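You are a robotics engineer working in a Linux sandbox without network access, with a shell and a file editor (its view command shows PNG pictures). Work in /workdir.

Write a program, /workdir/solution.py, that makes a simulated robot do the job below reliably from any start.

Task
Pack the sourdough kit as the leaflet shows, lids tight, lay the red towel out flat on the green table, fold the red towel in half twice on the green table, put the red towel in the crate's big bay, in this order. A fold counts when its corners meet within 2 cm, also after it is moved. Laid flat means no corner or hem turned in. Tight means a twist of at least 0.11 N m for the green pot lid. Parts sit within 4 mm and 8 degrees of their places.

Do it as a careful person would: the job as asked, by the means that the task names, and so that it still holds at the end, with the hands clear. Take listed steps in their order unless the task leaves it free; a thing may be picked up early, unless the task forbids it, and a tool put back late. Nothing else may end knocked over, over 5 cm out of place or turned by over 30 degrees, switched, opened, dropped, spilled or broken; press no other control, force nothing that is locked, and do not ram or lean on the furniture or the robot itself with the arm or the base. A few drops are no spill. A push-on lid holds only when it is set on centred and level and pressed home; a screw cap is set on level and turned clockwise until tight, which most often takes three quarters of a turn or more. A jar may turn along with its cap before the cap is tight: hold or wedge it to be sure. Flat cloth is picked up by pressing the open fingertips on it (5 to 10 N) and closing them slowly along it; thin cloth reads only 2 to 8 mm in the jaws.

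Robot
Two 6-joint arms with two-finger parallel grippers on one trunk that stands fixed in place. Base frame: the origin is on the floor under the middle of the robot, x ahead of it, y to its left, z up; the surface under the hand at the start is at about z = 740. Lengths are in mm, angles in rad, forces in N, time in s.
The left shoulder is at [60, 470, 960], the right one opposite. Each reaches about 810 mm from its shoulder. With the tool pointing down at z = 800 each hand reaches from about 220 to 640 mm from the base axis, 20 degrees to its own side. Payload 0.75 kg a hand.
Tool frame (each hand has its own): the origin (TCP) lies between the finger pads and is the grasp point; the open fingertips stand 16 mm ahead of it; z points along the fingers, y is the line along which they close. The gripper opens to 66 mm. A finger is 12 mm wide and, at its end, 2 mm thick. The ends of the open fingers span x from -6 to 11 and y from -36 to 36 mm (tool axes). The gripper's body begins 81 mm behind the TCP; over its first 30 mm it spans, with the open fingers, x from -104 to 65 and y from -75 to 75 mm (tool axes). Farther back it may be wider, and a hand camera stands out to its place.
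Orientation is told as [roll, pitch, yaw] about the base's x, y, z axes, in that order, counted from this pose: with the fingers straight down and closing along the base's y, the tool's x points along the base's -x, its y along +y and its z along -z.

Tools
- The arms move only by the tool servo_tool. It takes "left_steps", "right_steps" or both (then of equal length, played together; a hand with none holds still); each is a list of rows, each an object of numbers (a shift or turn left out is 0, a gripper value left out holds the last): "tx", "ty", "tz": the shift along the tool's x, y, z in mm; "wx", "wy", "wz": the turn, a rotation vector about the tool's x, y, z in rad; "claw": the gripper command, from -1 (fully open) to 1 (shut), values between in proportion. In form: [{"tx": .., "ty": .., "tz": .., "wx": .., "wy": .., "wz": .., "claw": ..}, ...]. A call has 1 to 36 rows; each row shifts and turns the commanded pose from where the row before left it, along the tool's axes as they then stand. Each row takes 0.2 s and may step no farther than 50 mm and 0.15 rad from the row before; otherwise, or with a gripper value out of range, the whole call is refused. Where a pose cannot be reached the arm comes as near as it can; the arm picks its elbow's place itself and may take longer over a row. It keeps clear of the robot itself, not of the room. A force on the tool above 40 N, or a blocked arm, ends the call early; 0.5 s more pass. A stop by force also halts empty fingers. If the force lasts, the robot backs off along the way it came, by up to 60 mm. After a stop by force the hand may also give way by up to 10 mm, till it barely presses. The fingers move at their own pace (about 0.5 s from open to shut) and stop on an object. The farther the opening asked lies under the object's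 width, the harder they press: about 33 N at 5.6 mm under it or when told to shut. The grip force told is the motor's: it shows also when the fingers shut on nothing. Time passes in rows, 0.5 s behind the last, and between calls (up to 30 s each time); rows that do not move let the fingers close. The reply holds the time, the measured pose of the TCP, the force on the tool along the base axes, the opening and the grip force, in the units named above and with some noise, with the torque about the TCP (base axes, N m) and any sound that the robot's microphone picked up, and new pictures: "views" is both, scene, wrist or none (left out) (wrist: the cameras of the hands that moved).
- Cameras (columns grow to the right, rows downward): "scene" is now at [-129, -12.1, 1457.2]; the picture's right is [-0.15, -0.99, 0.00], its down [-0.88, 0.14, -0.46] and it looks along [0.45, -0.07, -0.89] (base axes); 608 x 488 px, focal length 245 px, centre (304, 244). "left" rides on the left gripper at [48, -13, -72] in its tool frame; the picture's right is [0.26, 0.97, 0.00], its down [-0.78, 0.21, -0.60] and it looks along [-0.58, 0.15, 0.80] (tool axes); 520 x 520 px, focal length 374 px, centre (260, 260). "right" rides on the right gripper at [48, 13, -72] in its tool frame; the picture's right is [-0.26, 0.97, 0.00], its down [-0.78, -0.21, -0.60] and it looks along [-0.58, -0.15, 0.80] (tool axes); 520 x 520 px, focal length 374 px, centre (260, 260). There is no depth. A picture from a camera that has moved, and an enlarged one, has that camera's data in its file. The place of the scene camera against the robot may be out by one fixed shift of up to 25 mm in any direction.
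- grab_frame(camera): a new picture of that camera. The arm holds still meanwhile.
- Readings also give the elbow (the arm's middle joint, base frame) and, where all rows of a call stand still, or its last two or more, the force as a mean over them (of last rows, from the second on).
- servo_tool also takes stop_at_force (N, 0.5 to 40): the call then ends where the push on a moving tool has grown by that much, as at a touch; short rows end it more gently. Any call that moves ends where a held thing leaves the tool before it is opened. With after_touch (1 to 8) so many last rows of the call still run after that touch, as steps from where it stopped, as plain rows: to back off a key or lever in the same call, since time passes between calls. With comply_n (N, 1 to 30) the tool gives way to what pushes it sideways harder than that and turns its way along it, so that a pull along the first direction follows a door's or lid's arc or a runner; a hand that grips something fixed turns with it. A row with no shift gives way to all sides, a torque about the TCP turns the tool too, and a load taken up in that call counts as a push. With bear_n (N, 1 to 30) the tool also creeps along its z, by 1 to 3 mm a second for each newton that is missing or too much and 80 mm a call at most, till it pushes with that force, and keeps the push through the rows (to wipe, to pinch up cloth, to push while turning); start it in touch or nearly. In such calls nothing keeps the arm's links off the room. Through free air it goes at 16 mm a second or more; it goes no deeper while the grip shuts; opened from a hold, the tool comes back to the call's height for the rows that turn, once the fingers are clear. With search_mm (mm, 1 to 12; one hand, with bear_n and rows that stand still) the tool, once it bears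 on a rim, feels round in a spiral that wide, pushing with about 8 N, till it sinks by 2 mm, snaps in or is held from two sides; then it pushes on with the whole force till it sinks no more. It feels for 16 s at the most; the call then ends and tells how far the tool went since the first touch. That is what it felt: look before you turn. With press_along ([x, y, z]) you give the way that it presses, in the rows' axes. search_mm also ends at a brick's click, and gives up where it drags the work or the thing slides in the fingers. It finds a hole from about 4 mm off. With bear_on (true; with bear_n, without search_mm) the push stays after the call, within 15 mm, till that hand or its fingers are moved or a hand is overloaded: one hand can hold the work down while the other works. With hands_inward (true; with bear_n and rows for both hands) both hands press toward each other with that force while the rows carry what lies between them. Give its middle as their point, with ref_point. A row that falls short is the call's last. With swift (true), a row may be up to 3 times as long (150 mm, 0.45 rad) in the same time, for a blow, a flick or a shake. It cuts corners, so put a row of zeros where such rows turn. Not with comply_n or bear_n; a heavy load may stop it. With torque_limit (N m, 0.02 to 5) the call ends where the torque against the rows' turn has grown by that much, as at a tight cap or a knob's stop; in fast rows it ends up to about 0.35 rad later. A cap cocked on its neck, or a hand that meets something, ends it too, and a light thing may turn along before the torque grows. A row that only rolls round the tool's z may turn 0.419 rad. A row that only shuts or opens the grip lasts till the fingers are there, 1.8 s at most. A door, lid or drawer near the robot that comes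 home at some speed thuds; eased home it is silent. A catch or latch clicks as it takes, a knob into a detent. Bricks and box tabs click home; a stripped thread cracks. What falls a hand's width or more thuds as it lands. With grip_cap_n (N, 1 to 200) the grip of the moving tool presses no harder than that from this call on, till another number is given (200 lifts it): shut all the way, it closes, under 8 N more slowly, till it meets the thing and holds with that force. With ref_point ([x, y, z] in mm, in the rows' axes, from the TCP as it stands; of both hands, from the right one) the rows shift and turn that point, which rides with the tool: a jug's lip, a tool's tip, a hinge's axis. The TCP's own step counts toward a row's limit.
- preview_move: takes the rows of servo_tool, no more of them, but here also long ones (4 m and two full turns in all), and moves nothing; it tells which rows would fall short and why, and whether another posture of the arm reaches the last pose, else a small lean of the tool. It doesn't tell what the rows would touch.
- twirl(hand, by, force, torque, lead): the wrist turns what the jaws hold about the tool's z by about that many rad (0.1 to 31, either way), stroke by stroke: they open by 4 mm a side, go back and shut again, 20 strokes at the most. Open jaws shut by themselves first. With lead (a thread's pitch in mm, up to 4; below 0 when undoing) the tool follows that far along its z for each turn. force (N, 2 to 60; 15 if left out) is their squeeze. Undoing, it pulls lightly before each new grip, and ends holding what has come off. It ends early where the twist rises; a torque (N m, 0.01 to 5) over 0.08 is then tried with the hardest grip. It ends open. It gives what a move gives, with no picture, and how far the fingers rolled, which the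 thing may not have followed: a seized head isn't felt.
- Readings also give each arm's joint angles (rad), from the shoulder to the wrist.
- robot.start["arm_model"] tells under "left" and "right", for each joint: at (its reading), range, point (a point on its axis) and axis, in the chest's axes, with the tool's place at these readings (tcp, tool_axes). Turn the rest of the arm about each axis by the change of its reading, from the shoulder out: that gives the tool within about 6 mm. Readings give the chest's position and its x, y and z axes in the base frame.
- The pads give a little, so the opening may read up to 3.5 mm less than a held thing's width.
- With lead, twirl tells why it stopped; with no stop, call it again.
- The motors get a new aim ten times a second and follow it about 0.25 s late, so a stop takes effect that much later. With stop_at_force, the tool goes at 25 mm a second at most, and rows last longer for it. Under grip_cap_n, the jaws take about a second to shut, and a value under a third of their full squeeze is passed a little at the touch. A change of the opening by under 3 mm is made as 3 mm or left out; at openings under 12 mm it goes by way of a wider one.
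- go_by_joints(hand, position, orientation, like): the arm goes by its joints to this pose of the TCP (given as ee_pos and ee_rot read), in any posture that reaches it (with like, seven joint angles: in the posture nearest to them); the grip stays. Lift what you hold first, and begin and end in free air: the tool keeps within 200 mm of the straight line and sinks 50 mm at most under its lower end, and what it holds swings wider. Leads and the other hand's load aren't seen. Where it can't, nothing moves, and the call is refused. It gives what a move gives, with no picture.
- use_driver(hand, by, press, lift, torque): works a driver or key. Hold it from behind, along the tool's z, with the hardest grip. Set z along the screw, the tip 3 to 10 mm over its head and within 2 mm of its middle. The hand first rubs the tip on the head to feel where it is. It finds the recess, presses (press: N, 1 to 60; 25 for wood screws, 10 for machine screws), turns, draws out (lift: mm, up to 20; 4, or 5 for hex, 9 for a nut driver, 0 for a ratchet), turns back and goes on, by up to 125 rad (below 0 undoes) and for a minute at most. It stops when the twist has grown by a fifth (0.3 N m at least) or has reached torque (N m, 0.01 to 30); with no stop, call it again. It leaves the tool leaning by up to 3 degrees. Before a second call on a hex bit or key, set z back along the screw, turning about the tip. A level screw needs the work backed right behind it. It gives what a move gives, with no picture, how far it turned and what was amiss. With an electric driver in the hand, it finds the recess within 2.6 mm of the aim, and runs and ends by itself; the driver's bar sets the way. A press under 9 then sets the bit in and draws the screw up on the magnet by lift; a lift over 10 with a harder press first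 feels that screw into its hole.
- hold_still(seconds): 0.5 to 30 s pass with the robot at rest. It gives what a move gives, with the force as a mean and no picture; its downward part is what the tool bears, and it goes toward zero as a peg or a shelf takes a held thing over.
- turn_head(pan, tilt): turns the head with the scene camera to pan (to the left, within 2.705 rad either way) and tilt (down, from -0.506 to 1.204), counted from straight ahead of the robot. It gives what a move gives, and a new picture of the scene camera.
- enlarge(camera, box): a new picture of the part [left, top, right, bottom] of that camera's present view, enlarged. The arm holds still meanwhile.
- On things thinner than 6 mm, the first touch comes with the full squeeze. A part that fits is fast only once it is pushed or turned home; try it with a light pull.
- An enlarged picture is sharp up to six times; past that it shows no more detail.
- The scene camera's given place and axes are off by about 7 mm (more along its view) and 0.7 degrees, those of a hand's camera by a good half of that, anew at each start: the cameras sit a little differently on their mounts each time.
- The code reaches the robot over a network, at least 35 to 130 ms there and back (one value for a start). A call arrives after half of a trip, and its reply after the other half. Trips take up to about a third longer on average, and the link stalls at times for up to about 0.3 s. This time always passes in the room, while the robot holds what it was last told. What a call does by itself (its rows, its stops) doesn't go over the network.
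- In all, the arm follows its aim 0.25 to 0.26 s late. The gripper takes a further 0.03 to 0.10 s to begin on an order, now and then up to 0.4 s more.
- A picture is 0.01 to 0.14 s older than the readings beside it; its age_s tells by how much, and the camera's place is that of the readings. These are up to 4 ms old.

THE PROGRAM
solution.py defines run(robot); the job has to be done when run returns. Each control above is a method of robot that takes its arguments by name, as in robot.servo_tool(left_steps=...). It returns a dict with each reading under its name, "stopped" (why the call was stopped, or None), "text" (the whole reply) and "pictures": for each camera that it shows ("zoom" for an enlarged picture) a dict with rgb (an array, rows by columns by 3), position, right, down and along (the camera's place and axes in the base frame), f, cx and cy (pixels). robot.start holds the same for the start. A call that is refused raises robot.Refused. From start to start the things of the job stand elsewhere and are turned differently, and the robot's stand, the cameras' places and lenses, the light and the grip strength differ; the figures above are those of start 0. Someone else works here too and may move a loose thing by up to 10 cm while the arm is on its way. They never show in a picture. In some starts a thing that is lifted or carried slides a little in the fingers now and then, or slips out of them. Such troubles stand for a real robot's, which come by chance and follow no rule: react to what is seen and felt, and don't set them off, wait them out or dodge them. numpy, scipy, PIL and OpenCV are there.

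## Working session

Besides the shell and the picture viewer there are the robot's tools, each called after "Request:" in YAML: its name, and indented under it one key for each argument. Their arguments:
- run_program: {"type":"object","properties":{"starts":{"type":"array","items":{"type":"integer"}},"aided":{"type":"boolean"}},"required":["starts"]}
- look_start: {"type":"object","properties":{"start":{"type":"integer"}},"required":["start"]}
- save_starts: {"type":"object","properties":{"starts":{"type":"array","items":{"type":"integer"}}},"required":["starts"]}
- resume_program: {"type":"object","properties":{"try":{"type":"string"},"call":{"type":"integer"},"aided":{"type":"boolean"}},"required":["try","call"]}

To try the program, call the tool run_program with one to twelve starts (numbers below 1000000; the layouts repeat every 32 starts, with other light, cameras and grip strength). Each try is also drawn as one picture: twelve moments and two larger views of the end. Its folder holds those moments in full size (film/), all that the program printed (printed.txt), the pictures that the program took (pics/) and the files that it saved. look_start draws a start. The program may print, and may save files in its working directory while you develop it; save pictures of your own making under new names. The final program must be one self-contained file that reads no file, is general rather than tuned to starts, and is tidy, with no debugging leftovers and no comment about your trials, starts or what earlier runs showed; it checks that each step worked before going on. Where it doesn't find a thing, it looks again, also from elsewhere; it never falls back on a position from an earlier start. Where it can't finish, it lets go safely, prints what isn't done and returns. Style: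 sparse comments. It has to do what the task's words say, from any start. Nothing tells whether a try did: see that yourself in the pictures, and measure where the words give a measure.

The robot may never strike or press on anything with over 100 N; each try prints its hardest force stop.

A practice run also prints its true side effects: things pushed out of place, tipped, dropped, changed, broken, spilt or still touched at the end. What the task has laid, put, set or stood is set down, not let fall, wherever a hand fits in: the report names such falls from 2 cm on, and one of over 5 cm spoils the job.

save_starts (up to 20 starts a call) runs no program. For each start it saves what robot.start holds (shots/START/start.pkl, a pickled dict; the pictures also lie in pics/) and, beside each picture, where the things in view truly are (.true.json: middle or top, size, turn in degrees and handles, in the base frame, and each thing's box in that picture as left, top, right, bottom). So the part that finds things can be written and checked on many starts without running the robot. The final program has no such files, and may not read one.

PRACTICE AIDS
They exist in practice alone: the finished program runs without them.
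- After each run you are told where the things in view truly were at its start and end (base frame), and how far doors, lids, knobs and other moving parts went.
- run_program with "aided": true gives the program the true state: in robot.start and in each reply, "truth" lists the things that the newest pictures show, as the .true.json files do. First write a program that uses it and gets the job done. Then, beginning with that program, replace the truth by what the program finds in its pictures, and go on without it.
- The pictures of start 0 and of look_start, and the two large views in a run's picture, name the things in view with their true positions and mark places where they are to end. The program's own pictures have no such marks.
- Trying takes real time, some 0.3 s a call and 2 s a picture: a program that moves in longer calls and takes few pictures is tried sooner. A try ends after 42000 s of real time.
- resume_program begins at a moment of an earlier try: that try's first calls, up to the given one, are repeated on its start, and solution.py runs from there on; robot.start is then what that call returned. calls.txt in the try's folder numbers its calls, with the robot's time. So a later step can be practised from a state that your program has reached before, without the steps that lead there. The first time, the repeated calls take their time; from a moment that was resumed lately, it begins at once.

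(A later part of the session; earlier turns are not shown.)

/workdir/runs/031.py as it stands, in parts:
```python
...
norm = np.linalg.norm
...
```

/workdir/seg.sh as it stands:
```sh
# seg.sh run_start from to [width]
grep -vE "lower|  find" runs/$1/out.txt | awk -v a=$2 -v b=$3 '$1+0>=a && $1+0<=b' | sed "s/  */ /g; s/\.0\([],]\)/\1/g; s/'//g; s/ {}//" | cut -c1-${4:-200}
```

View /workdir/v/a.png

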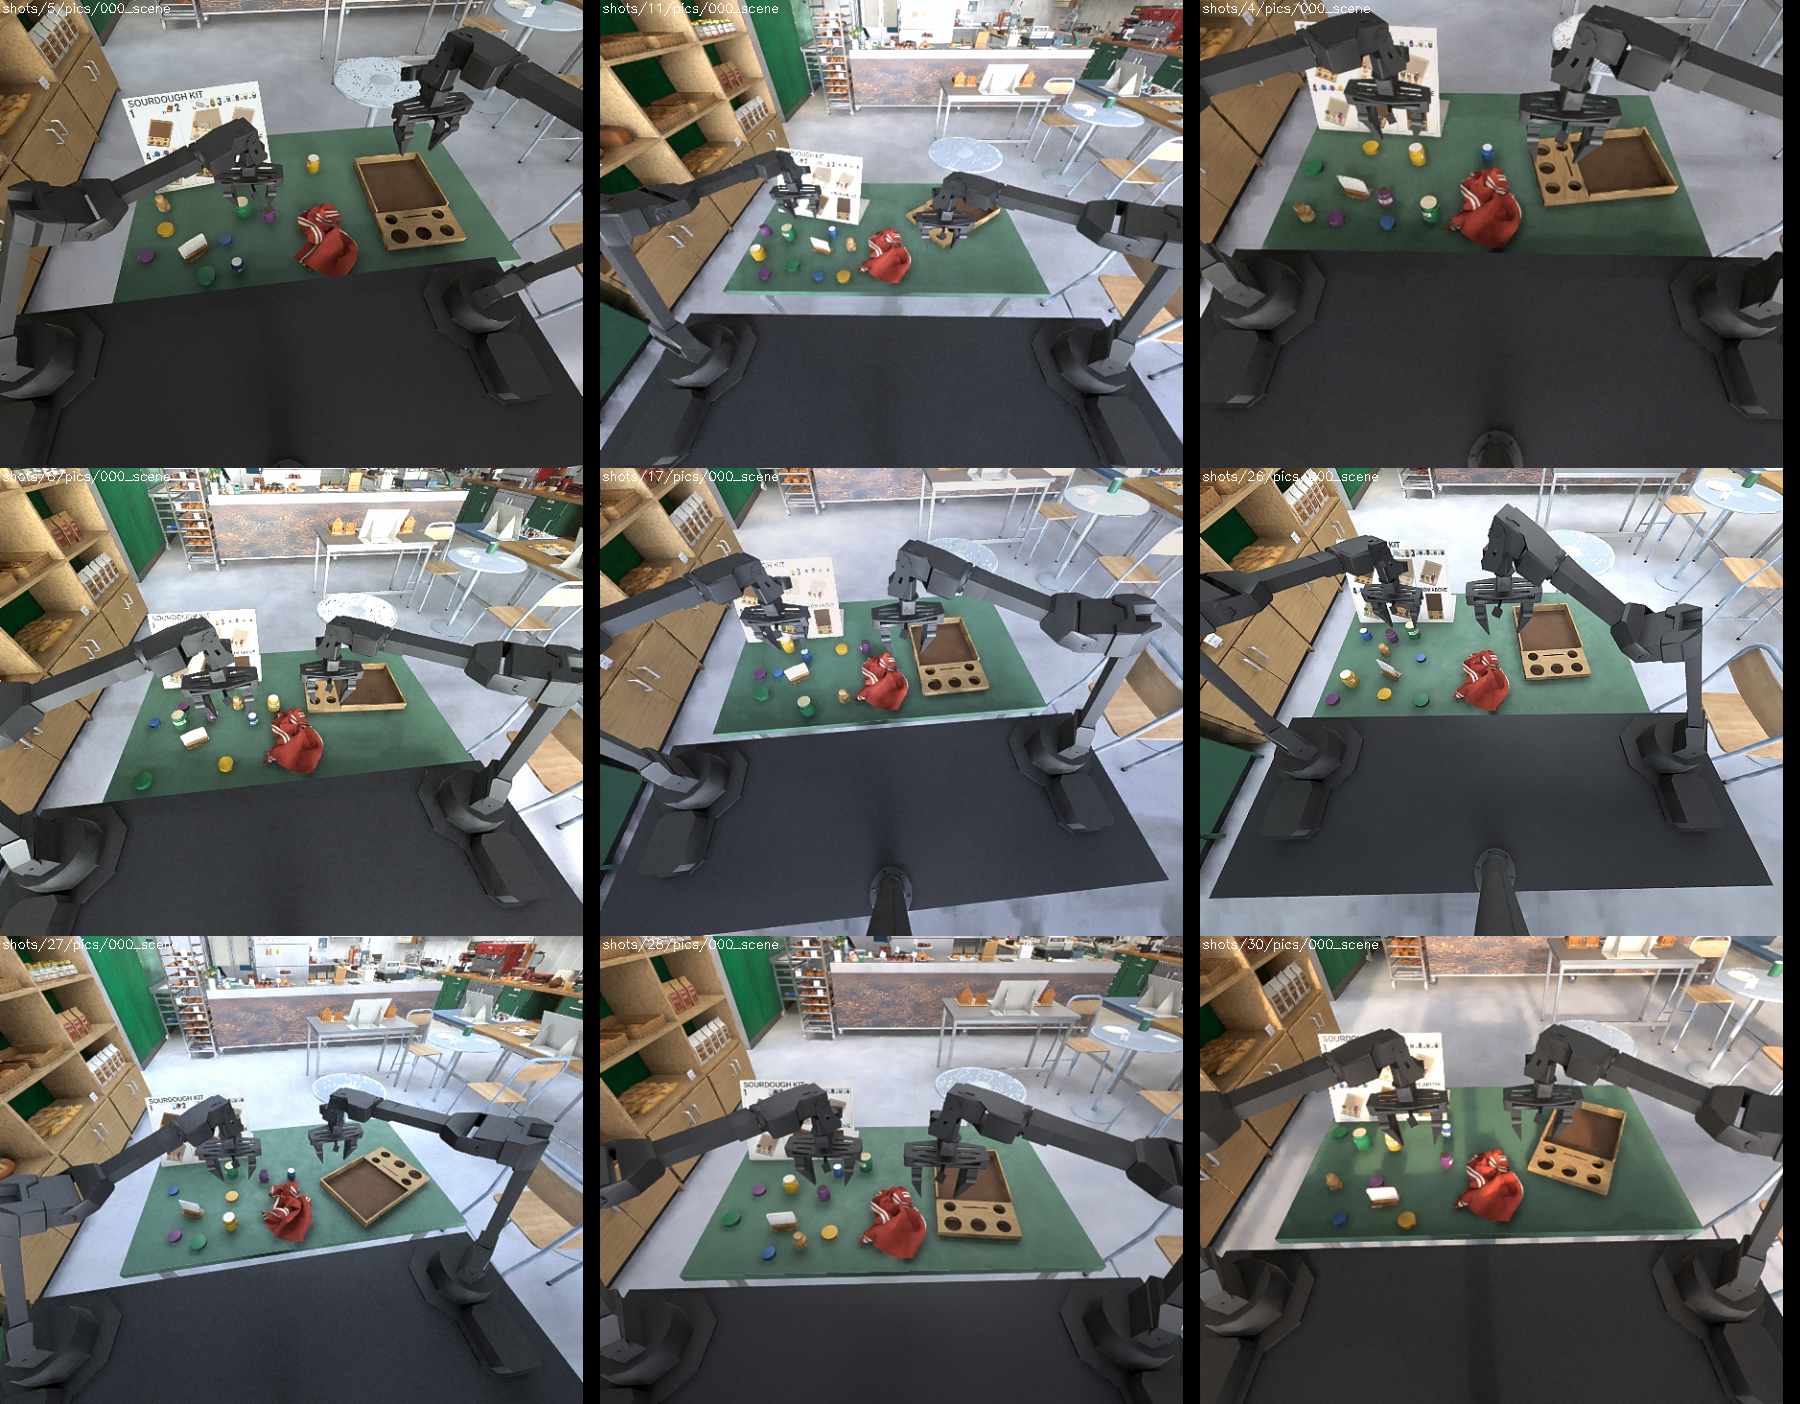

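```bash
cd /workdir/dev && cat > t65.py <<'E'
# fold 1: top minus bottom corner, (out from spine, along hem toward that end, z) for the right and left pair
import glob,re,sys,numpy as np
np.set_printoptions(precision=0,suppress=True,linewidth=200); norm=np.linalg.norm
for d in sorted(sum([glob.glob('../runs/%s_start*'%p) for p in sys.argv[1:]],[])):
    state=None; C=None
    for l in open(d+'/out.txt'):
        if 'CHECKPOINT flat' in l or 'RESUME' in l: state='new'; out=[]; pin=[]
        if state and ' pinch ' in l: pin.append(l.split('] ')[-1].split()[0])
        if 'CLOTH' not in l: continue
        tag=l.split('CLOTH')[1].split('[[')[0].strip(); C=np.array(eval(l[l.index('[['):l.index(']]')+2]),float)
        if state=='new':
            o=np.argsort(C[:,1]); pairs=[sorted(p,key=lambda k:-C[k,0]) for p in(o[:2],o[2:])]; state='on'
            out.append('sides %d %d top %d%d'%(*[norm(C[a]-C[b]) for a,b in pairs],pairs[0][0],pairs[1][0]))
        if state in('on','laid') and (tag or state=='laid'):
            a=C[pairs[1]].mean(0)-C[pairs[0]].mean(0); a[2]=0; a/=norm(a); n=np.cross(a,[0,0,1])
            v=[np.array([(C[t]-C[b])@n,(C[t]-C[b])@a*s,(C[t]-C[b])[2]]) for (t,b),s in zip(pairs,(-1,1))]
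            if tag!='lifted': out.append((tag or 'free')+' '+' '.join('(%d %d %d)'%tuple(np.rint(x)) for x in v))
            if state=='laid': print(d[8:].replace('_start','/'),l.split()[0],*pin,' | '.join(out)); state=None
            elif tag=='laid': state='laid'
E
python3 t65.py 027 028 030 031; cd ..; bash seg.sh 031_start53 895 912 150 | grep -E "pinch|smooth"; grep -h "pinch.* \(18\|22\|25\)$" runs/031_start*/out.txt | awk '{print $3,$(NF-2),$NF}' | tr '\n' ';'
```

```text
027/10 32 5.0 2.2 sides 352 352 top 12 | hung (10 7 14) (17 -6 3) | laid (4 -5 3) (5 -3 1) | free (3 -5 3) (5 -4 1)
028/10 533 7.0 6.8 sides 333 328 top 12 | hung (30 -25 22) (-17 26 9) | laid (-7 -20 14) (-23 17 -5) | free (-7 -20 14) (-25 16 -5)
028/11 1359 9.8 2.5 sides 342 334 top 30 | hung (27 -14 10) (9 10 8) | laid (3 -15 -1) (-4 11 5) | free (3 -16 -1) (-4 11 4)
028/19 343 2.7 2.4 sides 348 335 top 03 | hung (56 9 12) (31 -18 9) | laid (8 5 2) (8 -3 1) | free (7 6 2) (8 -3 1)
028/19 523 2.7 2.9 sides 340 346 top 03 | hung (42 -1 -2) (48 -6 27) | laid (28 10 3) (-4 0 19) | free (28 10 3) (-4 0 18)
028/5 973 2.3 2.3 sides 346 347 top 12 | hung (31 3 12) (17 -1 3) | laid (3 -1 5) (6 -2 9) | free (3 -2 6) (6 -2 8)
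030/10 48 2.2 2.2 sides 353 352 top 12 | hung (25 -3 14) (16 -3 4) | laid (-2 -8 2) (3 -5 1) | free (-1 -7 3) (4 -6 1)
031/34 1072 6.0 2.2 sides 344 345 top 03 | hung (32 5 6) (9 -1 -2) | laid (12 0 4) (10 1 1) | free (12 0 4) (9 0 0)
031/44 805 7.5 7.5 sides 349 345 top 21 | hung (30 5 5) (29 -5 4) | laid (4 1 4) (15 -2 3) | free (4 1 4) (16 -3 3)
031/48 1037 7.3 2.4 sides 348 348 top 12 | hung (20 1 10) (10 1 1) | laid (1 1 1) (8 0 5) | free (1 0 1) (7 0 5)
031/48 1538 8.4 2.4 sides 347 344 top 03 | hung (15 15 6) (4 -19 -24) | laid (19 12 0) (49 -19 -7) | free (19 12 0) (48 -18 -7)
031/50 989 2.4 2.4 sides 350 353 top 21 | hung (31 2 5) (19 -4 3) | laid (4 -2 8) (4 -1 7) | free (5 -2 8) (5 -1 7)
031/53 881 8.1 8.1 sides 342 353 top 30 | hung (14 -2 9) (0 5 4) | laid (7 -6 3) (-1 5 1) | free (7 -6 3) (-1 5 1)
031/55 902 2.5 3.0 sides 351 344 top 30 | hung (37 1 11) (10 0 -3) | laid (2 -2 1) (4 -2 5) | free (3 -1 1) (5 -2 5)
031/61 1550 2.3 4.2 sides 339 342 top 12 | hung (26 -18 2) (9 16 13) | laid (12 -21 2) (-9 17 0) | free (13 -22 2) (-9 18 0)
900 1182s pinch left [503.8 157.6 742. ] lean 12 [-0.8 -0.7 1.6] 2.8 8.4 18
900 1182s pinch right [383.5 97.3 742. ] lean 32 [ 0.5 -1. 2.6] 2.2 8.4 18
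903 1187s pinch left [503.8 157.6 742. ] lean 12 [-1.7 -0.2 1.6] 10.1 50.0 22
pinch 3.4 18;pinch 2.5 18;pinch 7.9 22;pinch 7.0 18;pinch 8.1 18;pinch 8.4 18;pinch 7.3 18;pinch 4.2 18;pinch 3.2 18;pinch 2.8 18;pinch 2.2 18;pinch 10.1 22;pinch 7.1 18;pinch 7.6 18;
```

```bash
cd /workdir && wc -l src/*.py && cat src/75_fold.py
```

```text
    95 src/10_geom.py
   397 src/20_view.py
    40 src/30_kin.py
   271 src/40_rig.py
   329 src/50_scene.py
    88 src/55_plan.py
   533 src/60_kit.py
   115 src/70_towel.py
   510 src/75_fold.py
    54 src/90_run.py
  2432 total
# ---------------------------------------------------------------- handling the towel

GAPE = 50.0
ONE_LAYER, TWO_LAYERS = 0.8, 4.0  # the least widths of fresh pinches
Grasp = collections.namedtuple('Grasp', 'point way play')  # the fingers close along way, give or take play degrees


def tip_grasp(tip):
    """A pinch with the outer fingertip just inside the tip; at a true corner it closes across the long hem."""
    if tip.hem is None:
        return Grasp(tip.point - (GAPE / 2 + 10) * tip.out, -tip.out, 40 if tip.angle < 75 * DEG else 90)
    side = -np.sqrt(2) * tip.out - tip.hem
    way = unit(side + 0.18 * tip.hem)
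    return Grasp(tip.point + 14 * tip.hem + 6 * side + GAPE / 2 * way, way, 20)


def limb(arm, T):
    """Points of the hand and the forearm."""
    q = arm.joints(T)
    elbow = arm.shoulder + spin(q[0] * Z) @ spin(q[1] * Y) @ UPPER
    core = np.vstack([np.linspace(carry(T, -110 * Z), wrist(T), 4), np.linspace(wrist(T), elbow, 10)])
    return np.vstack([carry(T, hand_points(GAPE))] + [core + 35 * way for way in (X, Y, Z, -X, -Y, -Z)])


class Hands:
    """Pinches, carries and lets go of cloth."""

    def __init__(self, rig, scene):
        self.rig, self.scene = rig, scene
        self.holding = []  # the latest last

    def span(self):
        return norm(self.holding[0].tip - self.holding[-1].tip)

    def move(self, *legs, speed=210.0, rest=0):
        arrived = self.rig.go(*legs, speed=speed, rest=rest, touching=len(legs[0]) > 1)
        log('  moved', arrived, [(arm.side, arm.miss(T), arm.width, int(180 - tilt(T) / DEG), self.rig.reply[arm.side + '_ft_force']) for arm, T in legs[-1].items()])  #DBG
        if not arrived:
            self.jaws(self.holding, [0])
        if any(arm.width < ONE_LAYER for arm in self.holding):
            raise Trouble('the towel slipped out of the fingers')
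        if not arrived:
            self.rig.go(legs[-1], speed=speed / 2)

    def jaws(self, arms, widths, shifts=None):
        """Takes the fingers through the widths, briskly if the hands shift meanwhile; tells whether they got to the end."""
        rows = {arm: [{'claw': float(1 - 2 * width / OPEN)} for width in widths] for arm in arms}
        for arm, shift in (shifts or {}).items():
            path = [shifted(arm.aim, (k + 1) / len(widths) * shift) for k in range(len(widths))]
            for row, step in zip(rows[arm], arm.rows(path)):
                row.update(step)
        return self.rig.play(rows)

    def bear(self, poses, force):
        self.rig.follow({arm: arm.path(shifted(T, 8 * Z), 90) + arm.path(arm.pressing(force, T), 70, shifted(T, 8 * Z))
                         for arm, T in poses.items()}, touching=True)

    def approach(self, poses, gape):
        self.jaws(poses, [gape])
        Relief(self.scene, 'towel').travel({arm: shifted(T, 40 * Z) for arm, T in poses.items()}, 0)

    def level(self):
        """Touches the table with each fingertip, to learn at which roll both bear alike."""
        relief, poses, heights = Relief(self.scene), {}, []
        for arm in self.rig.arms:
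            spots = [pose([x, arm.sign * y, TABLE], downward(-arm.sign * 60 * DEG)) @ pose(-TIP)
                     for x in range(350, 540, 30) for y in range(120, 440, 30) if abs(arm.sign * y - self.scene.table.foot[1]) < 540]
            poses[arm] = min(spots, key=lambda T: relief.cost(arm, shifted(T, Z), hand_points(OPEN)))
        self.jaws(poses, [OPEN])
        relief.travel({arm: shifted(T, 20 * Z) for arm, T in poses.items()}, 0)
        for side in (1, -1):
            tip = TIP + side * (OPEN / 2 + 2) * Y
            self.bear({arm: T @ pose(tip, spin(side * 3 * DEG * X)) @ pose(-tip) for arm, T in poses.items()}, 9)
            heights.append([carry(arm.tool, tip)[2] for arm in poses])
        for arm, roll in zip(poses, np.subtract(*heights) / (OPEN + 4)):
            log('level', arm.side, '%.2f' % (roll / DEG), heights, arm.tip)  #DBG
            arm.correct_roll(roll * (abs(roll) < 1.5 * DEG))
        self.withdraw(poses, [130 * Z])

    def gather(self, poses, ways, gape, force):
        """The outer fingertips gather the cloth along the ways, or with no way both do, slowly."""
        shut = {arm: shifted(T, gape / 2 * ways[arm]) for arm, T in poses.items()}
        for _ in range(3):
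            shifts = {arm: gape / 2 * ways[arm] for arm in poses if ways[arm].any()}
            self.bear({arm: shifted(T, -shifts.get(arm, 0)) for arm, T in shut.items()}, force)
            if self.jaws(poses, np.linspace(gape, 0, 2 + int(gape / (5 if shifts else 9)))[1:], shifts):
                break
            gape = max(arm.width for arm in poses)
        else:
            self.jaws(poses, [0])
        for arm, T in shut.items(): log('pinch', arm.side, carry(T, TIP), 'lean %.0f' % (180 - tilt(T) / DEG), arm.miss(T), arm.width, gape, force)  #DBG
        return shut

    def pinch(self, poses, ways, gape=GAPE, doubled=None):
        """Tells whether all hands caught cloth. The hand doubled must catch two layers, which takes a firmer push."""
        shut = self.gather(poses, ways, gape, 18 if doubled else 9)
        for force in (22, 25):
            if doubled and doubled.width < TWO_LAYERS:
                self.jaws([doubled], np.linspace(12, gape, 4))
                self.gather({doubled: poses[doubled]}, ways, gape, force)
        caught = all(arm.width > (0.8 * TWO_LAYERS if arm is doubled else ONE_LAYER) for arm in poses)
        self.rig.go({arm: shifted(T, 12 * Z) for arm, T in shut.items()}, speed=50)
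        self.holding += poses
        return caught

    def smooth_out(self, poses, ways, gape=GAPE):
        """Opens the fingers while they bear down, the outer ones against the ways, which spreads the pleats again."""
        self.bear(poses, 6)
        self.jaws(poses, np.linspace(12, gape, 6), {arm: -(gape / 2 + 4) * way for arm, way in ways.items()})
        log('  smoothed', [(arm.side, arm.miss(T), arm.width) for arm, T in poses.items()])  #DBG
        self.withdraw(poses)

    def slip_off(self, way, by=18):
        """The leading fingers open a little, and the others tip the pleat over that way."""
        self.jaws(self.holding, (12, 16, 16), {arm: 5 * way for arm in self.holding})
        self.withdraw(self.holding, (9 * Z, by * way + 10 * Z, by * way + 45 * Z))

    def plough(self, arm, start, end):
        """Draws the shut fingertips over the ground."""
        self.rig.go({arm: shifted(start, 35 * Z)})
        self.bear({arm: start}, 3)
        self.rig.follow({arm: arm.path(arm.pressing(3, end), 35, arm.aim)}, touching=True)
        log('  ploughed', arm.side, carry(start, TIP), carry(end, TIP), arm.miss(end), self.rig.reply[arm.side + '_ft_force']); snap(self.rig, 'ploughed', [arm.side])  #DBG
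        back = 7 * unit(carry(start, TIP) - carry(end, TIP))
        self.rig.go({arm: shifted(end, back + 3 * Z)}, {arm: shifted(end, back + 40 * Z)})

    def let_go(self, arms):
        """Lowers what these hands hold, and opens them there."""
        relief, goals = Relief(self.scene, 'towel'), {}
        for arm in set(arms) & set(self.holding):
            room = -relief.depths(carry(arm.tool, hand_points(GAPE)))[2]
            if room > 30:
                goals[arm] = reaching(arm, arm.tip - (room - 15) * Z, arm.tool[:3, :3])
        if goals:
            self.rig.go(goals)
        self.jaws(arms, [GAPE])
        self.withdraw(arms)

    def withdraw(self, arms, steps=(20 * Z,)):
        self.holding = [arm for arm in self.holding if arm not in arms]
        legs = [{arm: shifted(arm.tool, step) for arm in arms} for step in steps]
        self.rig.go(*legs, {arm: T @ pose(-40 * Z) for arm, T in legs[-1].items()}, speed=130)
        self.rig.park(arms)

    def recover(self):
        """Takes away the hands that hold nothing."""
        self.holding = [arm for arm in self.holding if arm.width > ONE_LAYER]
        empty = [arm for arm in self.rig.arms if arm not in self.holding]
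        if empty:
            self.let_go(empty)


class Drape:
    """The towel as both hands hold it on a line, with cloth that long hanging from them.

    The line is given by its middle and by the bearing across it, away from the robot."""

    def __init__(self, hands, length, edge=0, doubled=None):
        self.hands, self.arms, self.doubled = hands, hands.rig.arms, doubled
        self.length, self.drop, self.edge = length, length + 12, edge
        self.middle = self.angle = self.span = None

    def poses(self, middle, angle, wider=0):
        along = heading(angle + np.pi / 2)
        return {arm: self.hand(arm, middle + arm.sign * (self.span / 2 + wider) * along, middle, angle) for arm in self.arms}

    def hand(self, arm, point, middle, angle):
        """Close together the hands lean apart, the far-reaching one more. Low down the fingertips stay level."""
        lean = np.interp(self.span, (170, 290), (1, 0)) * (26 - arm.sign * np.clip(middle[1] / 20, -9, 9))
        yaw = angle - arm.sign * np.pi / 2
        R = spin(5 * DEG * self.edge * heading(angle - np.pi / 2)) @ downward(yaw, lean * DEG)
        if point[2] > TABLE + 45:
            return reaching(arm, point, R)
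        return reaching(arm, point, R, 0, yaw + np.pi * (np.cos(yaw - arm.radial(point)) < 0), 0.88)

    def ways(self):
        return {arm: self.edge * heading(self.angle) for arm in self.arms}

    def approach(self, left, right):
        self.middle, self.span = np.r_[(left + right)[:2] / 2, TABLE + 2], max(norm(left - right), 130)
        self.angle = bearing(np.cross(left - right, Z))
        self.hands.approach(self.poses(self.middle + 30 * Z, self.angle, 30 * (self.span < 250)), GAPE)

    def pick_up(self):
        poses, ways = self.poses(self.middle, self.angle), self.ways()
        self.hands.move({arm: shifted(T, 35 * Z) for arm, T in poses.items()}, speed=120)
        held = self.hands.pinch(poses, ways, GAPE, self.doubled)
        left, right = (carry(poses[arm], TIP) + GAPE / 2 * ways[arm] for arm in self.arms)
        self.middle, self.span = (left + right) / 2 + 12 * Z, norm(left - right)
        if held:
            self.span *= 1.022
            self.sweep(self.middle, self.angle, *[(0.3 * z * self.edge, z) for z in (70, self.drop + 40)])
        else:
            self.smooth_out()
        return held

    def sweep(self, origin, angle, *offsets, speed=150, rest=0):
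        """Takes the line through places given by how far they lie behind and above the origin."""
        legs = []
        for behind, above in offsets:
            middle = origin + behind * heading(angle) + above * Z
            count = int(max(norm(middle - self.middle) / (0.2 * speed), abs(angle - self.angle) / 0.09)) + 2
            legs += list(map(self.poses, np.linspace(self.middle, middle, count), np.linspace(self.angle, angle, count)))[1:]
            self.middle, self.angle = middle, angle
        self.hands.move(*legs, speed=240, rest=rest)

    def comb(self):
        """Draws the hanging cloth over the edge of the plate, so that all its hems curl away from the robot."""
        drop, back = self.drop, 10 * np.sqrt(self.drop - 25)
        snap(self.hands.rig, 'lifted')  #DBG
        self.sweep(np.array([PLATE[0], 0, PLATE[1]]), 0, (50, drop - 55), (-back, drop - 50), (20 - back, drop + 15), (90, drop + 15))

    def lay(self, end, angle, lead, edge=NEAR):
        """Lays the cloth down toward the end, where that edge is to be.

        It lands too far off by lead and is drawn up low over the ground, which makes all its layers taut."""
        drop = self.drop
        landing = [(drop - 22, drop + 55), (drop, drop + 40), (drop, drop + 7), (drop - 55, drop - 25),
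                   (.45 * drop - 5, .63 * drop), (.18 * drop - 5, .33 * drop), (10, 24), (-2, 8), (-lead, 7)]
        landing = np.add(landing, (lead, 0)) * (edge, 1)
        self.sweep(end, angle, landing[0])
        self.sweep(end, angle, *landing[1:3], speed=100, rest=2)
        snap(self.hands.rig, 'hung')  #DBG
        self.sweep(end, angle, *landing[3:], speed=120)
        snap(self.hands.rig, 'laid')  #DBG

    def smooth_out(self):
        self.span -= 4
        self.hands.smooth_out(self.poses(np.r_[self.middle[:2], TABLE + 2], self.angle), self.ways())


class Sheet(Drape):
    """The open towel, held by the corners of its near or its far edge. Far out the hands lean off the leaflet."""

    def hand(self, arm, point, middle, angle):
        yaw = angle + arm.sign * self.edge * 45 * DEG
        return reaching(arm, point, downward(yaw), np.interp(point[0], (430, 520), (0, 22)), yaw if self.edge == FAR else None)

    def ways(self):
        return {arm: self.edge * heading(self.angle - arm.sign * self.edge * 45 * DEG) for arm in self.arms}


class Folder:
    """Works in a lane of the table to the left of the crate; its origin is the middle of the flat towel's near hem."""

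    def __init__(self, rig, scene):
        self.rig, self.scene, self.hands = rig, scene, Hands(rig, scene)

    @property
    def origin(self):
        crate = carry(self.scene.crate.T, CRATE_CORNERS)[:, 1].max()
        return np.array([max(self.scene.table.foot[0] - 340, 268), np.clip(crate + 245, 30, 120), TABLE])

    def picture(self):
        lane = self.origin + [[-25, -400, 0], [-25, 400, 0], [480, 0, 0]]
        return self.rig.overview(np.vstack([lane, GRID[self.scene.towel > 0]]), 1040)

    def look(self, height=2):
        return Outline(self.picture(), TABLE + height)

    def pinching(self, arm, grasp, relief):
        """The cost and the tool pose of the best way to make that pinch."""
        others = [cKDTree(limb(other, other.tool)) for other in self.hands.holding if other is not arm]
        options = []
        for half, off in itertools.product((-90, 90), range(-grasp.play, grasp.play + 1, 10)):
            yaw = bearing(grasp.way) + (half + off) * DEG
            for least in (0, 14, 28):
                T = reaching(arm, grasp.point, downward(yaw), least, yaw)
                cost = relief.cost(arm, shifted(T, 6 * Z), hand_points(GAPE), 35) / 3 + abs(off) + (180 - tilt(T) / DEG) / 2
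                cramped = any(arm.strain(shifted(T, side * OPEN / 2 * T[:3, 1] - 12 * Z)) > 0.95 for side in (1, -1))
                if cost < np.inf and not cramped and all(other.query(limb(arm, T))[0].min() > 20 for other in others):
                    options.append((cost + 15 * abs(wrap(yaw - arm.radial(grasp.point))), T))
                    break
        return min(options, key=first, default=(np.inf, None))

    def pinch(self, plan):
        """Pinches the towel where plan(outline) says, farther in after each miss."""
        relief = Relief(self.scene, 'towel')
        for gape in (GAPE, GAPE + 8, OPEN):
            poses, ways = {}, {}
            for arm, grasp in plan(self.look()).items():
                point = grasp.point + 0.7 * (gape - GAPE) * grasp.way
                cost, poses[arm] = self.pinching(arm, grasp._replace(point=point), relief)
                if cost == np.inf:
                    raise Trouble('the towel cannot be reached')
                ways[arm] = poses[arm][:3, 1] * np.sign(poses[arm][:3, 1] @ grasp.way)
            self.hands.approach(poses, gape)
            if self.hands.pinch(poses, ways, gape):
                return
            self.hands.let_go(poses)
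        raise Trouble('the fingers miss the towel')

    def first_grip(self, outline):
        """The handiest tip."""
        relief = Relief(self.scene, 'towel')
        tips = sorted(outline.tips, key=lambda tip: tip.angle)[:3]
        tips += [outline.extreme(way)._replace(angle=np.pi, hem=None) for way in (Y, -Y, -X)]
        tips += [Tip(outline.points.mean(0) - 35 * X, -X, 2 * np.pi, None)]
        _, arm, tip = min(((self.pinching(arm, tip_grasp(tip), relief)[0] / 3 + tip.angle / DEG + 30 * (tip.hem is None)
                            + 100 * (tip.point[0] < 265), arm, tip) for arm in self.rig.arms for tip in tips), key=first)
        return {arm: tip_grasp(tip)}

    def regrip(self, outline):
        """A hand takes the trailing corner on its side: the free hand, or else the one with the older grip.

        Where the towel hangs by a diagonal, that hand holds on toward which the corner's long hem runs."""
        holding = self.hands.holding
        arm, keeper = sorted(self.rig.arms, key=lambda arm: arm is holding[-1])
        if arm in holding:
            if outline.lies_open():
                return self.hands.let_go(self.rig.arms)
            if self.hands.span() > LONG:
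                hems = {arm: outline.trailing(arm).hem for arm in (arm, keeper)}
                arm = next((arm for arm, hem in hems.items() if hem is not None and hem[1] * arm.sign < 0), arm)
            self.hands.let_go([arm])
            if outline.area < 0.38:
                return
        self.pinch(lambda outline: {arm: tip_grasp(outline.trailing(arm))})

    def hanging(self, x, ys, z, least=0):
        return {arm: reaching(arm, np.array([x, y, TABLE + max(z, 15)]), downward(-arm.sign * 50 * DEG), least)
                for arm, y in ys.items()}

    def stretch(self):
        """Moves the hands apart till the towel holds them back; returns their places across the lane."""
        middle, span = self.origin[1], max(self.hands.span(), 200)
        while span < 520:
            self.hands.move(self.hanging(430, {arm: middle + arm.sign * span / 2 for arm in self.rig.arms}, 420))
            if self.hands.span() < span - 8:
                break
            span += 20
        log('span', span, self.hands.span())  #DBG
        return {arm: middle + arm.sign * (self.hands.span() / 2 + 1) for arm in self.rig.arms}

    def hanging_length(self):
        outline, top = self.look(), self.hands.holding[0].tip
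        eye, lowest = outline.view.eye, outline.extreme(-X).point
        bottom = eye + (lowest - eye) * (top[0] - 8 - eye[0]) / (lowest[0] - eye[0])
        log('length', top[2] - bottom[2], top)  #DBG
        return np.clip(top[2] - bottom[2], 150, 490)

    def trail(self):
        """Lets the towel hang and draws it away over the table, so that its lowest part trails toward the robot."""
        holding, self.scene.towel[:] = self.hands.holding, 0
        top = max(arm.tip[2] for arm in holding) + 60
        self.hands.move({arm: reaching(arm, np.r_[arm.tip[:2], top], arm.tool[:3, :3]) for arm in holding})
        if len(holding) == 1:
            lanes = [{holding[0]: holding[0].sign * y} for y in (70, 0, 0, 40, 130)]
            self.hands.move(self.hanging(390, lanes.pop(0), 540), rest=3)
        else:
            lanes = [self.stretch()] * 4
        length = self.hanging_length()
        self.hands.move(self.hanging(232, lanes[0], length + 35), rest=3)
        self.hands.move(*[self.hanging(x, ys, length + z, 24)
                          for (x, z), ys in zip(((240, 15), (410, -65), (583, -290)), lanes[1:])], speed=160)

    def lift(self, drape, plan, height=2):
        """Lifts the towel by the two points that plan(outline, deeper) gives, farther in after each miss."""
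        for deeper in (0, 2, 4, 6):
            outline = self.look(height)
            drape.approach(*plan(outline, deeper))
            if outline.has_moved(self.picture()):
                log('MOVED')  #DBG
                self.rig.park()
            elif drape.pick_up():
                return drape
        raise Trouble('the fingers miss the towel')

    def spread(self, outline, held, edge):
        """Lifts the towel by the corners of one edge and lays it out so that they form that or the other edge."""
        def plan(outline, deeper):
            left, right = (tip.point for tip in outline.ends(held))
            along = (26 + deeper) * unit(left - right)
            return np.array([left - along, right + along]) + held * np.cross(along, Z)

        depth = SHORT if held == edge else np.clip(outline.sides[1::2].max(), SHORT - 50, SHORT)
        drape = self.lift(Sheet(self.hands, depth - 44, held), plan)
        if edge == NEAR:
            drape.comb()
        drape.lay(self.origin + (44 if edge == NEAR else depth - 44) * X, 0, 5, edge)
        if held == edge:
            drape.smooth_out()
        else:
            self.hands.slip_off(-edge * X)

    def iron(self, outline, corners, height=2):
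        """Strokes flat a corner for each hand: the inner fingertip pins the cloth, the outer one skims over it."""
        relief, poses, ways = Relief(self.scene, 'towel'), {}, {}
        for arm, corner in zip(self.rig.arms, outline.corners[corners]):
            way = unit(outline.corners.mean(0) - corner)
            inside = np.clip(norm(outline.points - corner, axis=1).min() + 44, 56, 90)
            cost, T = self.pinching(arm, Grasp(corner + (inside - 35) * way, way, 30), relief)
            if cost < np.inf and all(norm(gap(T, other)[:3]) > 220 for other in poses.values()):
                ways[arm] = way = unit(T[:3, 1] * (T[:3, 1] @ way))
                poses[arm] = pose(corner + inside * way, spin(3 * DEG * np.cross(Z, way)) @ T[:3, :3]) @ pose(-TIP)
        if poses:
            self.hands.approach(poses, 0)
            self.hands.smooth_out(poses, ways, 62)
        return self.look(height)

    def neaten(self, outline):
        """Lays the open towel out toward and away from the robot in turn; tells whether it got flat.

        A corner that ironing does not bring out is tucked under, so the towel is then turned over."""
        corners, turned = {NEAR: [3, 0], FAR: [2, 1]}, 0
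        for landed in (NEAR, FAR) * 4:
            if not outline.is_whole(landed) or outline.measures(LONG, SHORT, 22):
                outline = self.iron(outline, corners[landed])
            if outline.is_whole(landed) and outline.measures(LONG, SHORT, 22):
                outline = self.iron(outline, corners[-landed])
            turned = 0 if outline.is_whole(landed) else turned + 1
            log('NEATEN', landed, outline.is_whole(landed), outline.is_whole(-landed), outline.is_flat())  #DBG
            held = -landed if turned else landed
            if outline.is_flat() or turned > 2 or outline.area < 0.55 or outline.hem(held)[0] < 0.73 * LONG:
                break
            self.spread(outline, held, landed)
            outline = self.look()
        return outline.is_flat()

    def flatten(self, deadline):
        while self.rig.reply['time_s'] < deadline:
            try:
                outline = self.look()
                if self.hands.holding:
                    self.regrip(outline)
                elif outline.lies_open() and self.neaten(outline):
                    return
                else:
                    self.pinch(self.first_grip)
            except Trouble as trouble:
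                log('TROUBLE', trouble)  #DBG
                self.hands.recover()
                if not self.hands.holding:
                    self.scene.survey()
            while self.hands.holding:
                try:
                    self.trail()
                    break
                except Trouble as trouble:
                    log('TROUBLE', trouble)  #DBG
                    self.hands.let_go(sorted(self.hands.holding, key=lambda arm: arm.width)[:1])
        raise Trouble('the towel does not lie flat')

    def halve(self, drape, sides, margins, spine, angle, lead):
        """Lifts the towel by the middles of two sides, so that both halves hang, and lays them down together."""
        def plan(outline, deeper):
            left, right = outline.middles()[sides]
            along = unit(left - right)
            return np.array([left - (margins[0] + deeper) * along, right + margins[1] * along]) + 2.5 * np.cross(along, Z)

        self.lift(drape, plan, 3).comb()
        drape.lay(spine + GAPE / 2 * heading(angle), angle, lead)
        self.hands.slip_off(-heading(angle))
        return self.look(4)

    def square(self, outline, angle, ground=TABLE, wall=np.inf):
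        """Pushes the four layers back to a common line at either edge of the far left corner."""
        axes = spin(angle * Z)
        points = outline.view.onto(outline.view.project(outline.points), ground) @ axes
        far, left, _ = points[norm(outline.points - outline.corners[2], axis=1) < 75].max(0, initial=-np.inf)
        if far == -np.inf:
            raise Trouble('a corner of the folded towel is turned in')
        arm = min(self.rig.arms, key=lambda arm: norm(outline.corners[2] - arm.shoulder))
        yaw = angle - arm.sign * np.pi / 2

        def at(x, y, roll=0):
            return reaching(arm, axes @ (x, y, ground), spin(-roll * DEG * axes[:, 1]) @ downward(yaw), 0, yaw, 0.5)

        far = min(far, wall - 5)
        start = at(min(far + 9, wall - 7), left - 24, 20)
        self.hands.approach({arm: start}, 0)
        self.hands.plough(arm, start, at(far - 23, left - 24))
        self.hands.plough(arm, at(far - 38, left + 13), at(far - 38, left - 9))
        self.rig.park()
        return self.look(ground - TABLE + 8)

    def fold_lengthwise(self):
        """Leaves the doubled towel aslant, so that each hand reaches the middle of one long side."""
        x = max(self.origin[0] + 65, 355)
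        drape = Drape(self.hands, (SHORT - GAPE) / 2)
        outline = self.halve(drape, [3, 1], (18, 18), np.array([x, 1.3 * x - 376, TABLE]), 25 * DEG, 15)
        outline = self.iron(outline, [2, 1], 4)
        log('fold1', np.int32(outline.stripe_depths(*outline.corners[[1, 2]])))  #DBG
        if not outline.measures(LONG, SHORT / 2 - 2, 15):
            raise Trouble('the first fold is uneven')

    def fold_across(self):
        drape, angle = Drape(self.hands, (LONG - GAPE) / 2, doubled=self.rig.left), -15 * DEG
        outline = self.halve(drape, [2, 0], (24, 12), np.array([max(self.origin[0] + 15, 310), 145, TABLE]), angle, 40)
        if not self.square(self.iron(outline, [2], 8), angle).measures(SHORT / 2 - 5, LONG / 2 - 10, 28):
            raise Trouble('the second fold is uneven')

    def stow(self):
        """Takes the folded towel by the pleat of its last fold and draws it into the bay over the far wall."""
        def plan(outline, deeper):
            left, right = outline.corners[[3, 0]]
            along = unit(left - right)
            return np.array([left - 26 * along, right + 16 * along]) + deeper * np.cross(along, Z)

        crate = self.scene.crate
        angle = bearing(crate.T[:3, 0])
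        drape = self.lift(Drape(self.hands, (LONG - GAPE) / 2 - 4, NEAR), plan, 10)
        drape.lay(carry(crate.T, Crate.BAY - (76, 8, 0)), angle, 40)
        self.hands.slip_off(-heading(angle), 12)
        self.scene.survey()
        wall = carry(crate.T, Crate.BAY) @ crate.T[:3, 0] + 118
        outline = self.square(self.iron(self.look(10), [2], 12), bearing(crate.T[:3, 0]), TABLE + Crate.FLOOR, wall)
        inside = (np.abs(carry(inverse(crate.T), outline.points) - Crate.BAY) < 135).all()
        if not inside or not outline.measures(SHORT / 2 - 8, LONG / 2 - 18, 38):
            raise Trouble('the towel does not lie folded in the bay')
```

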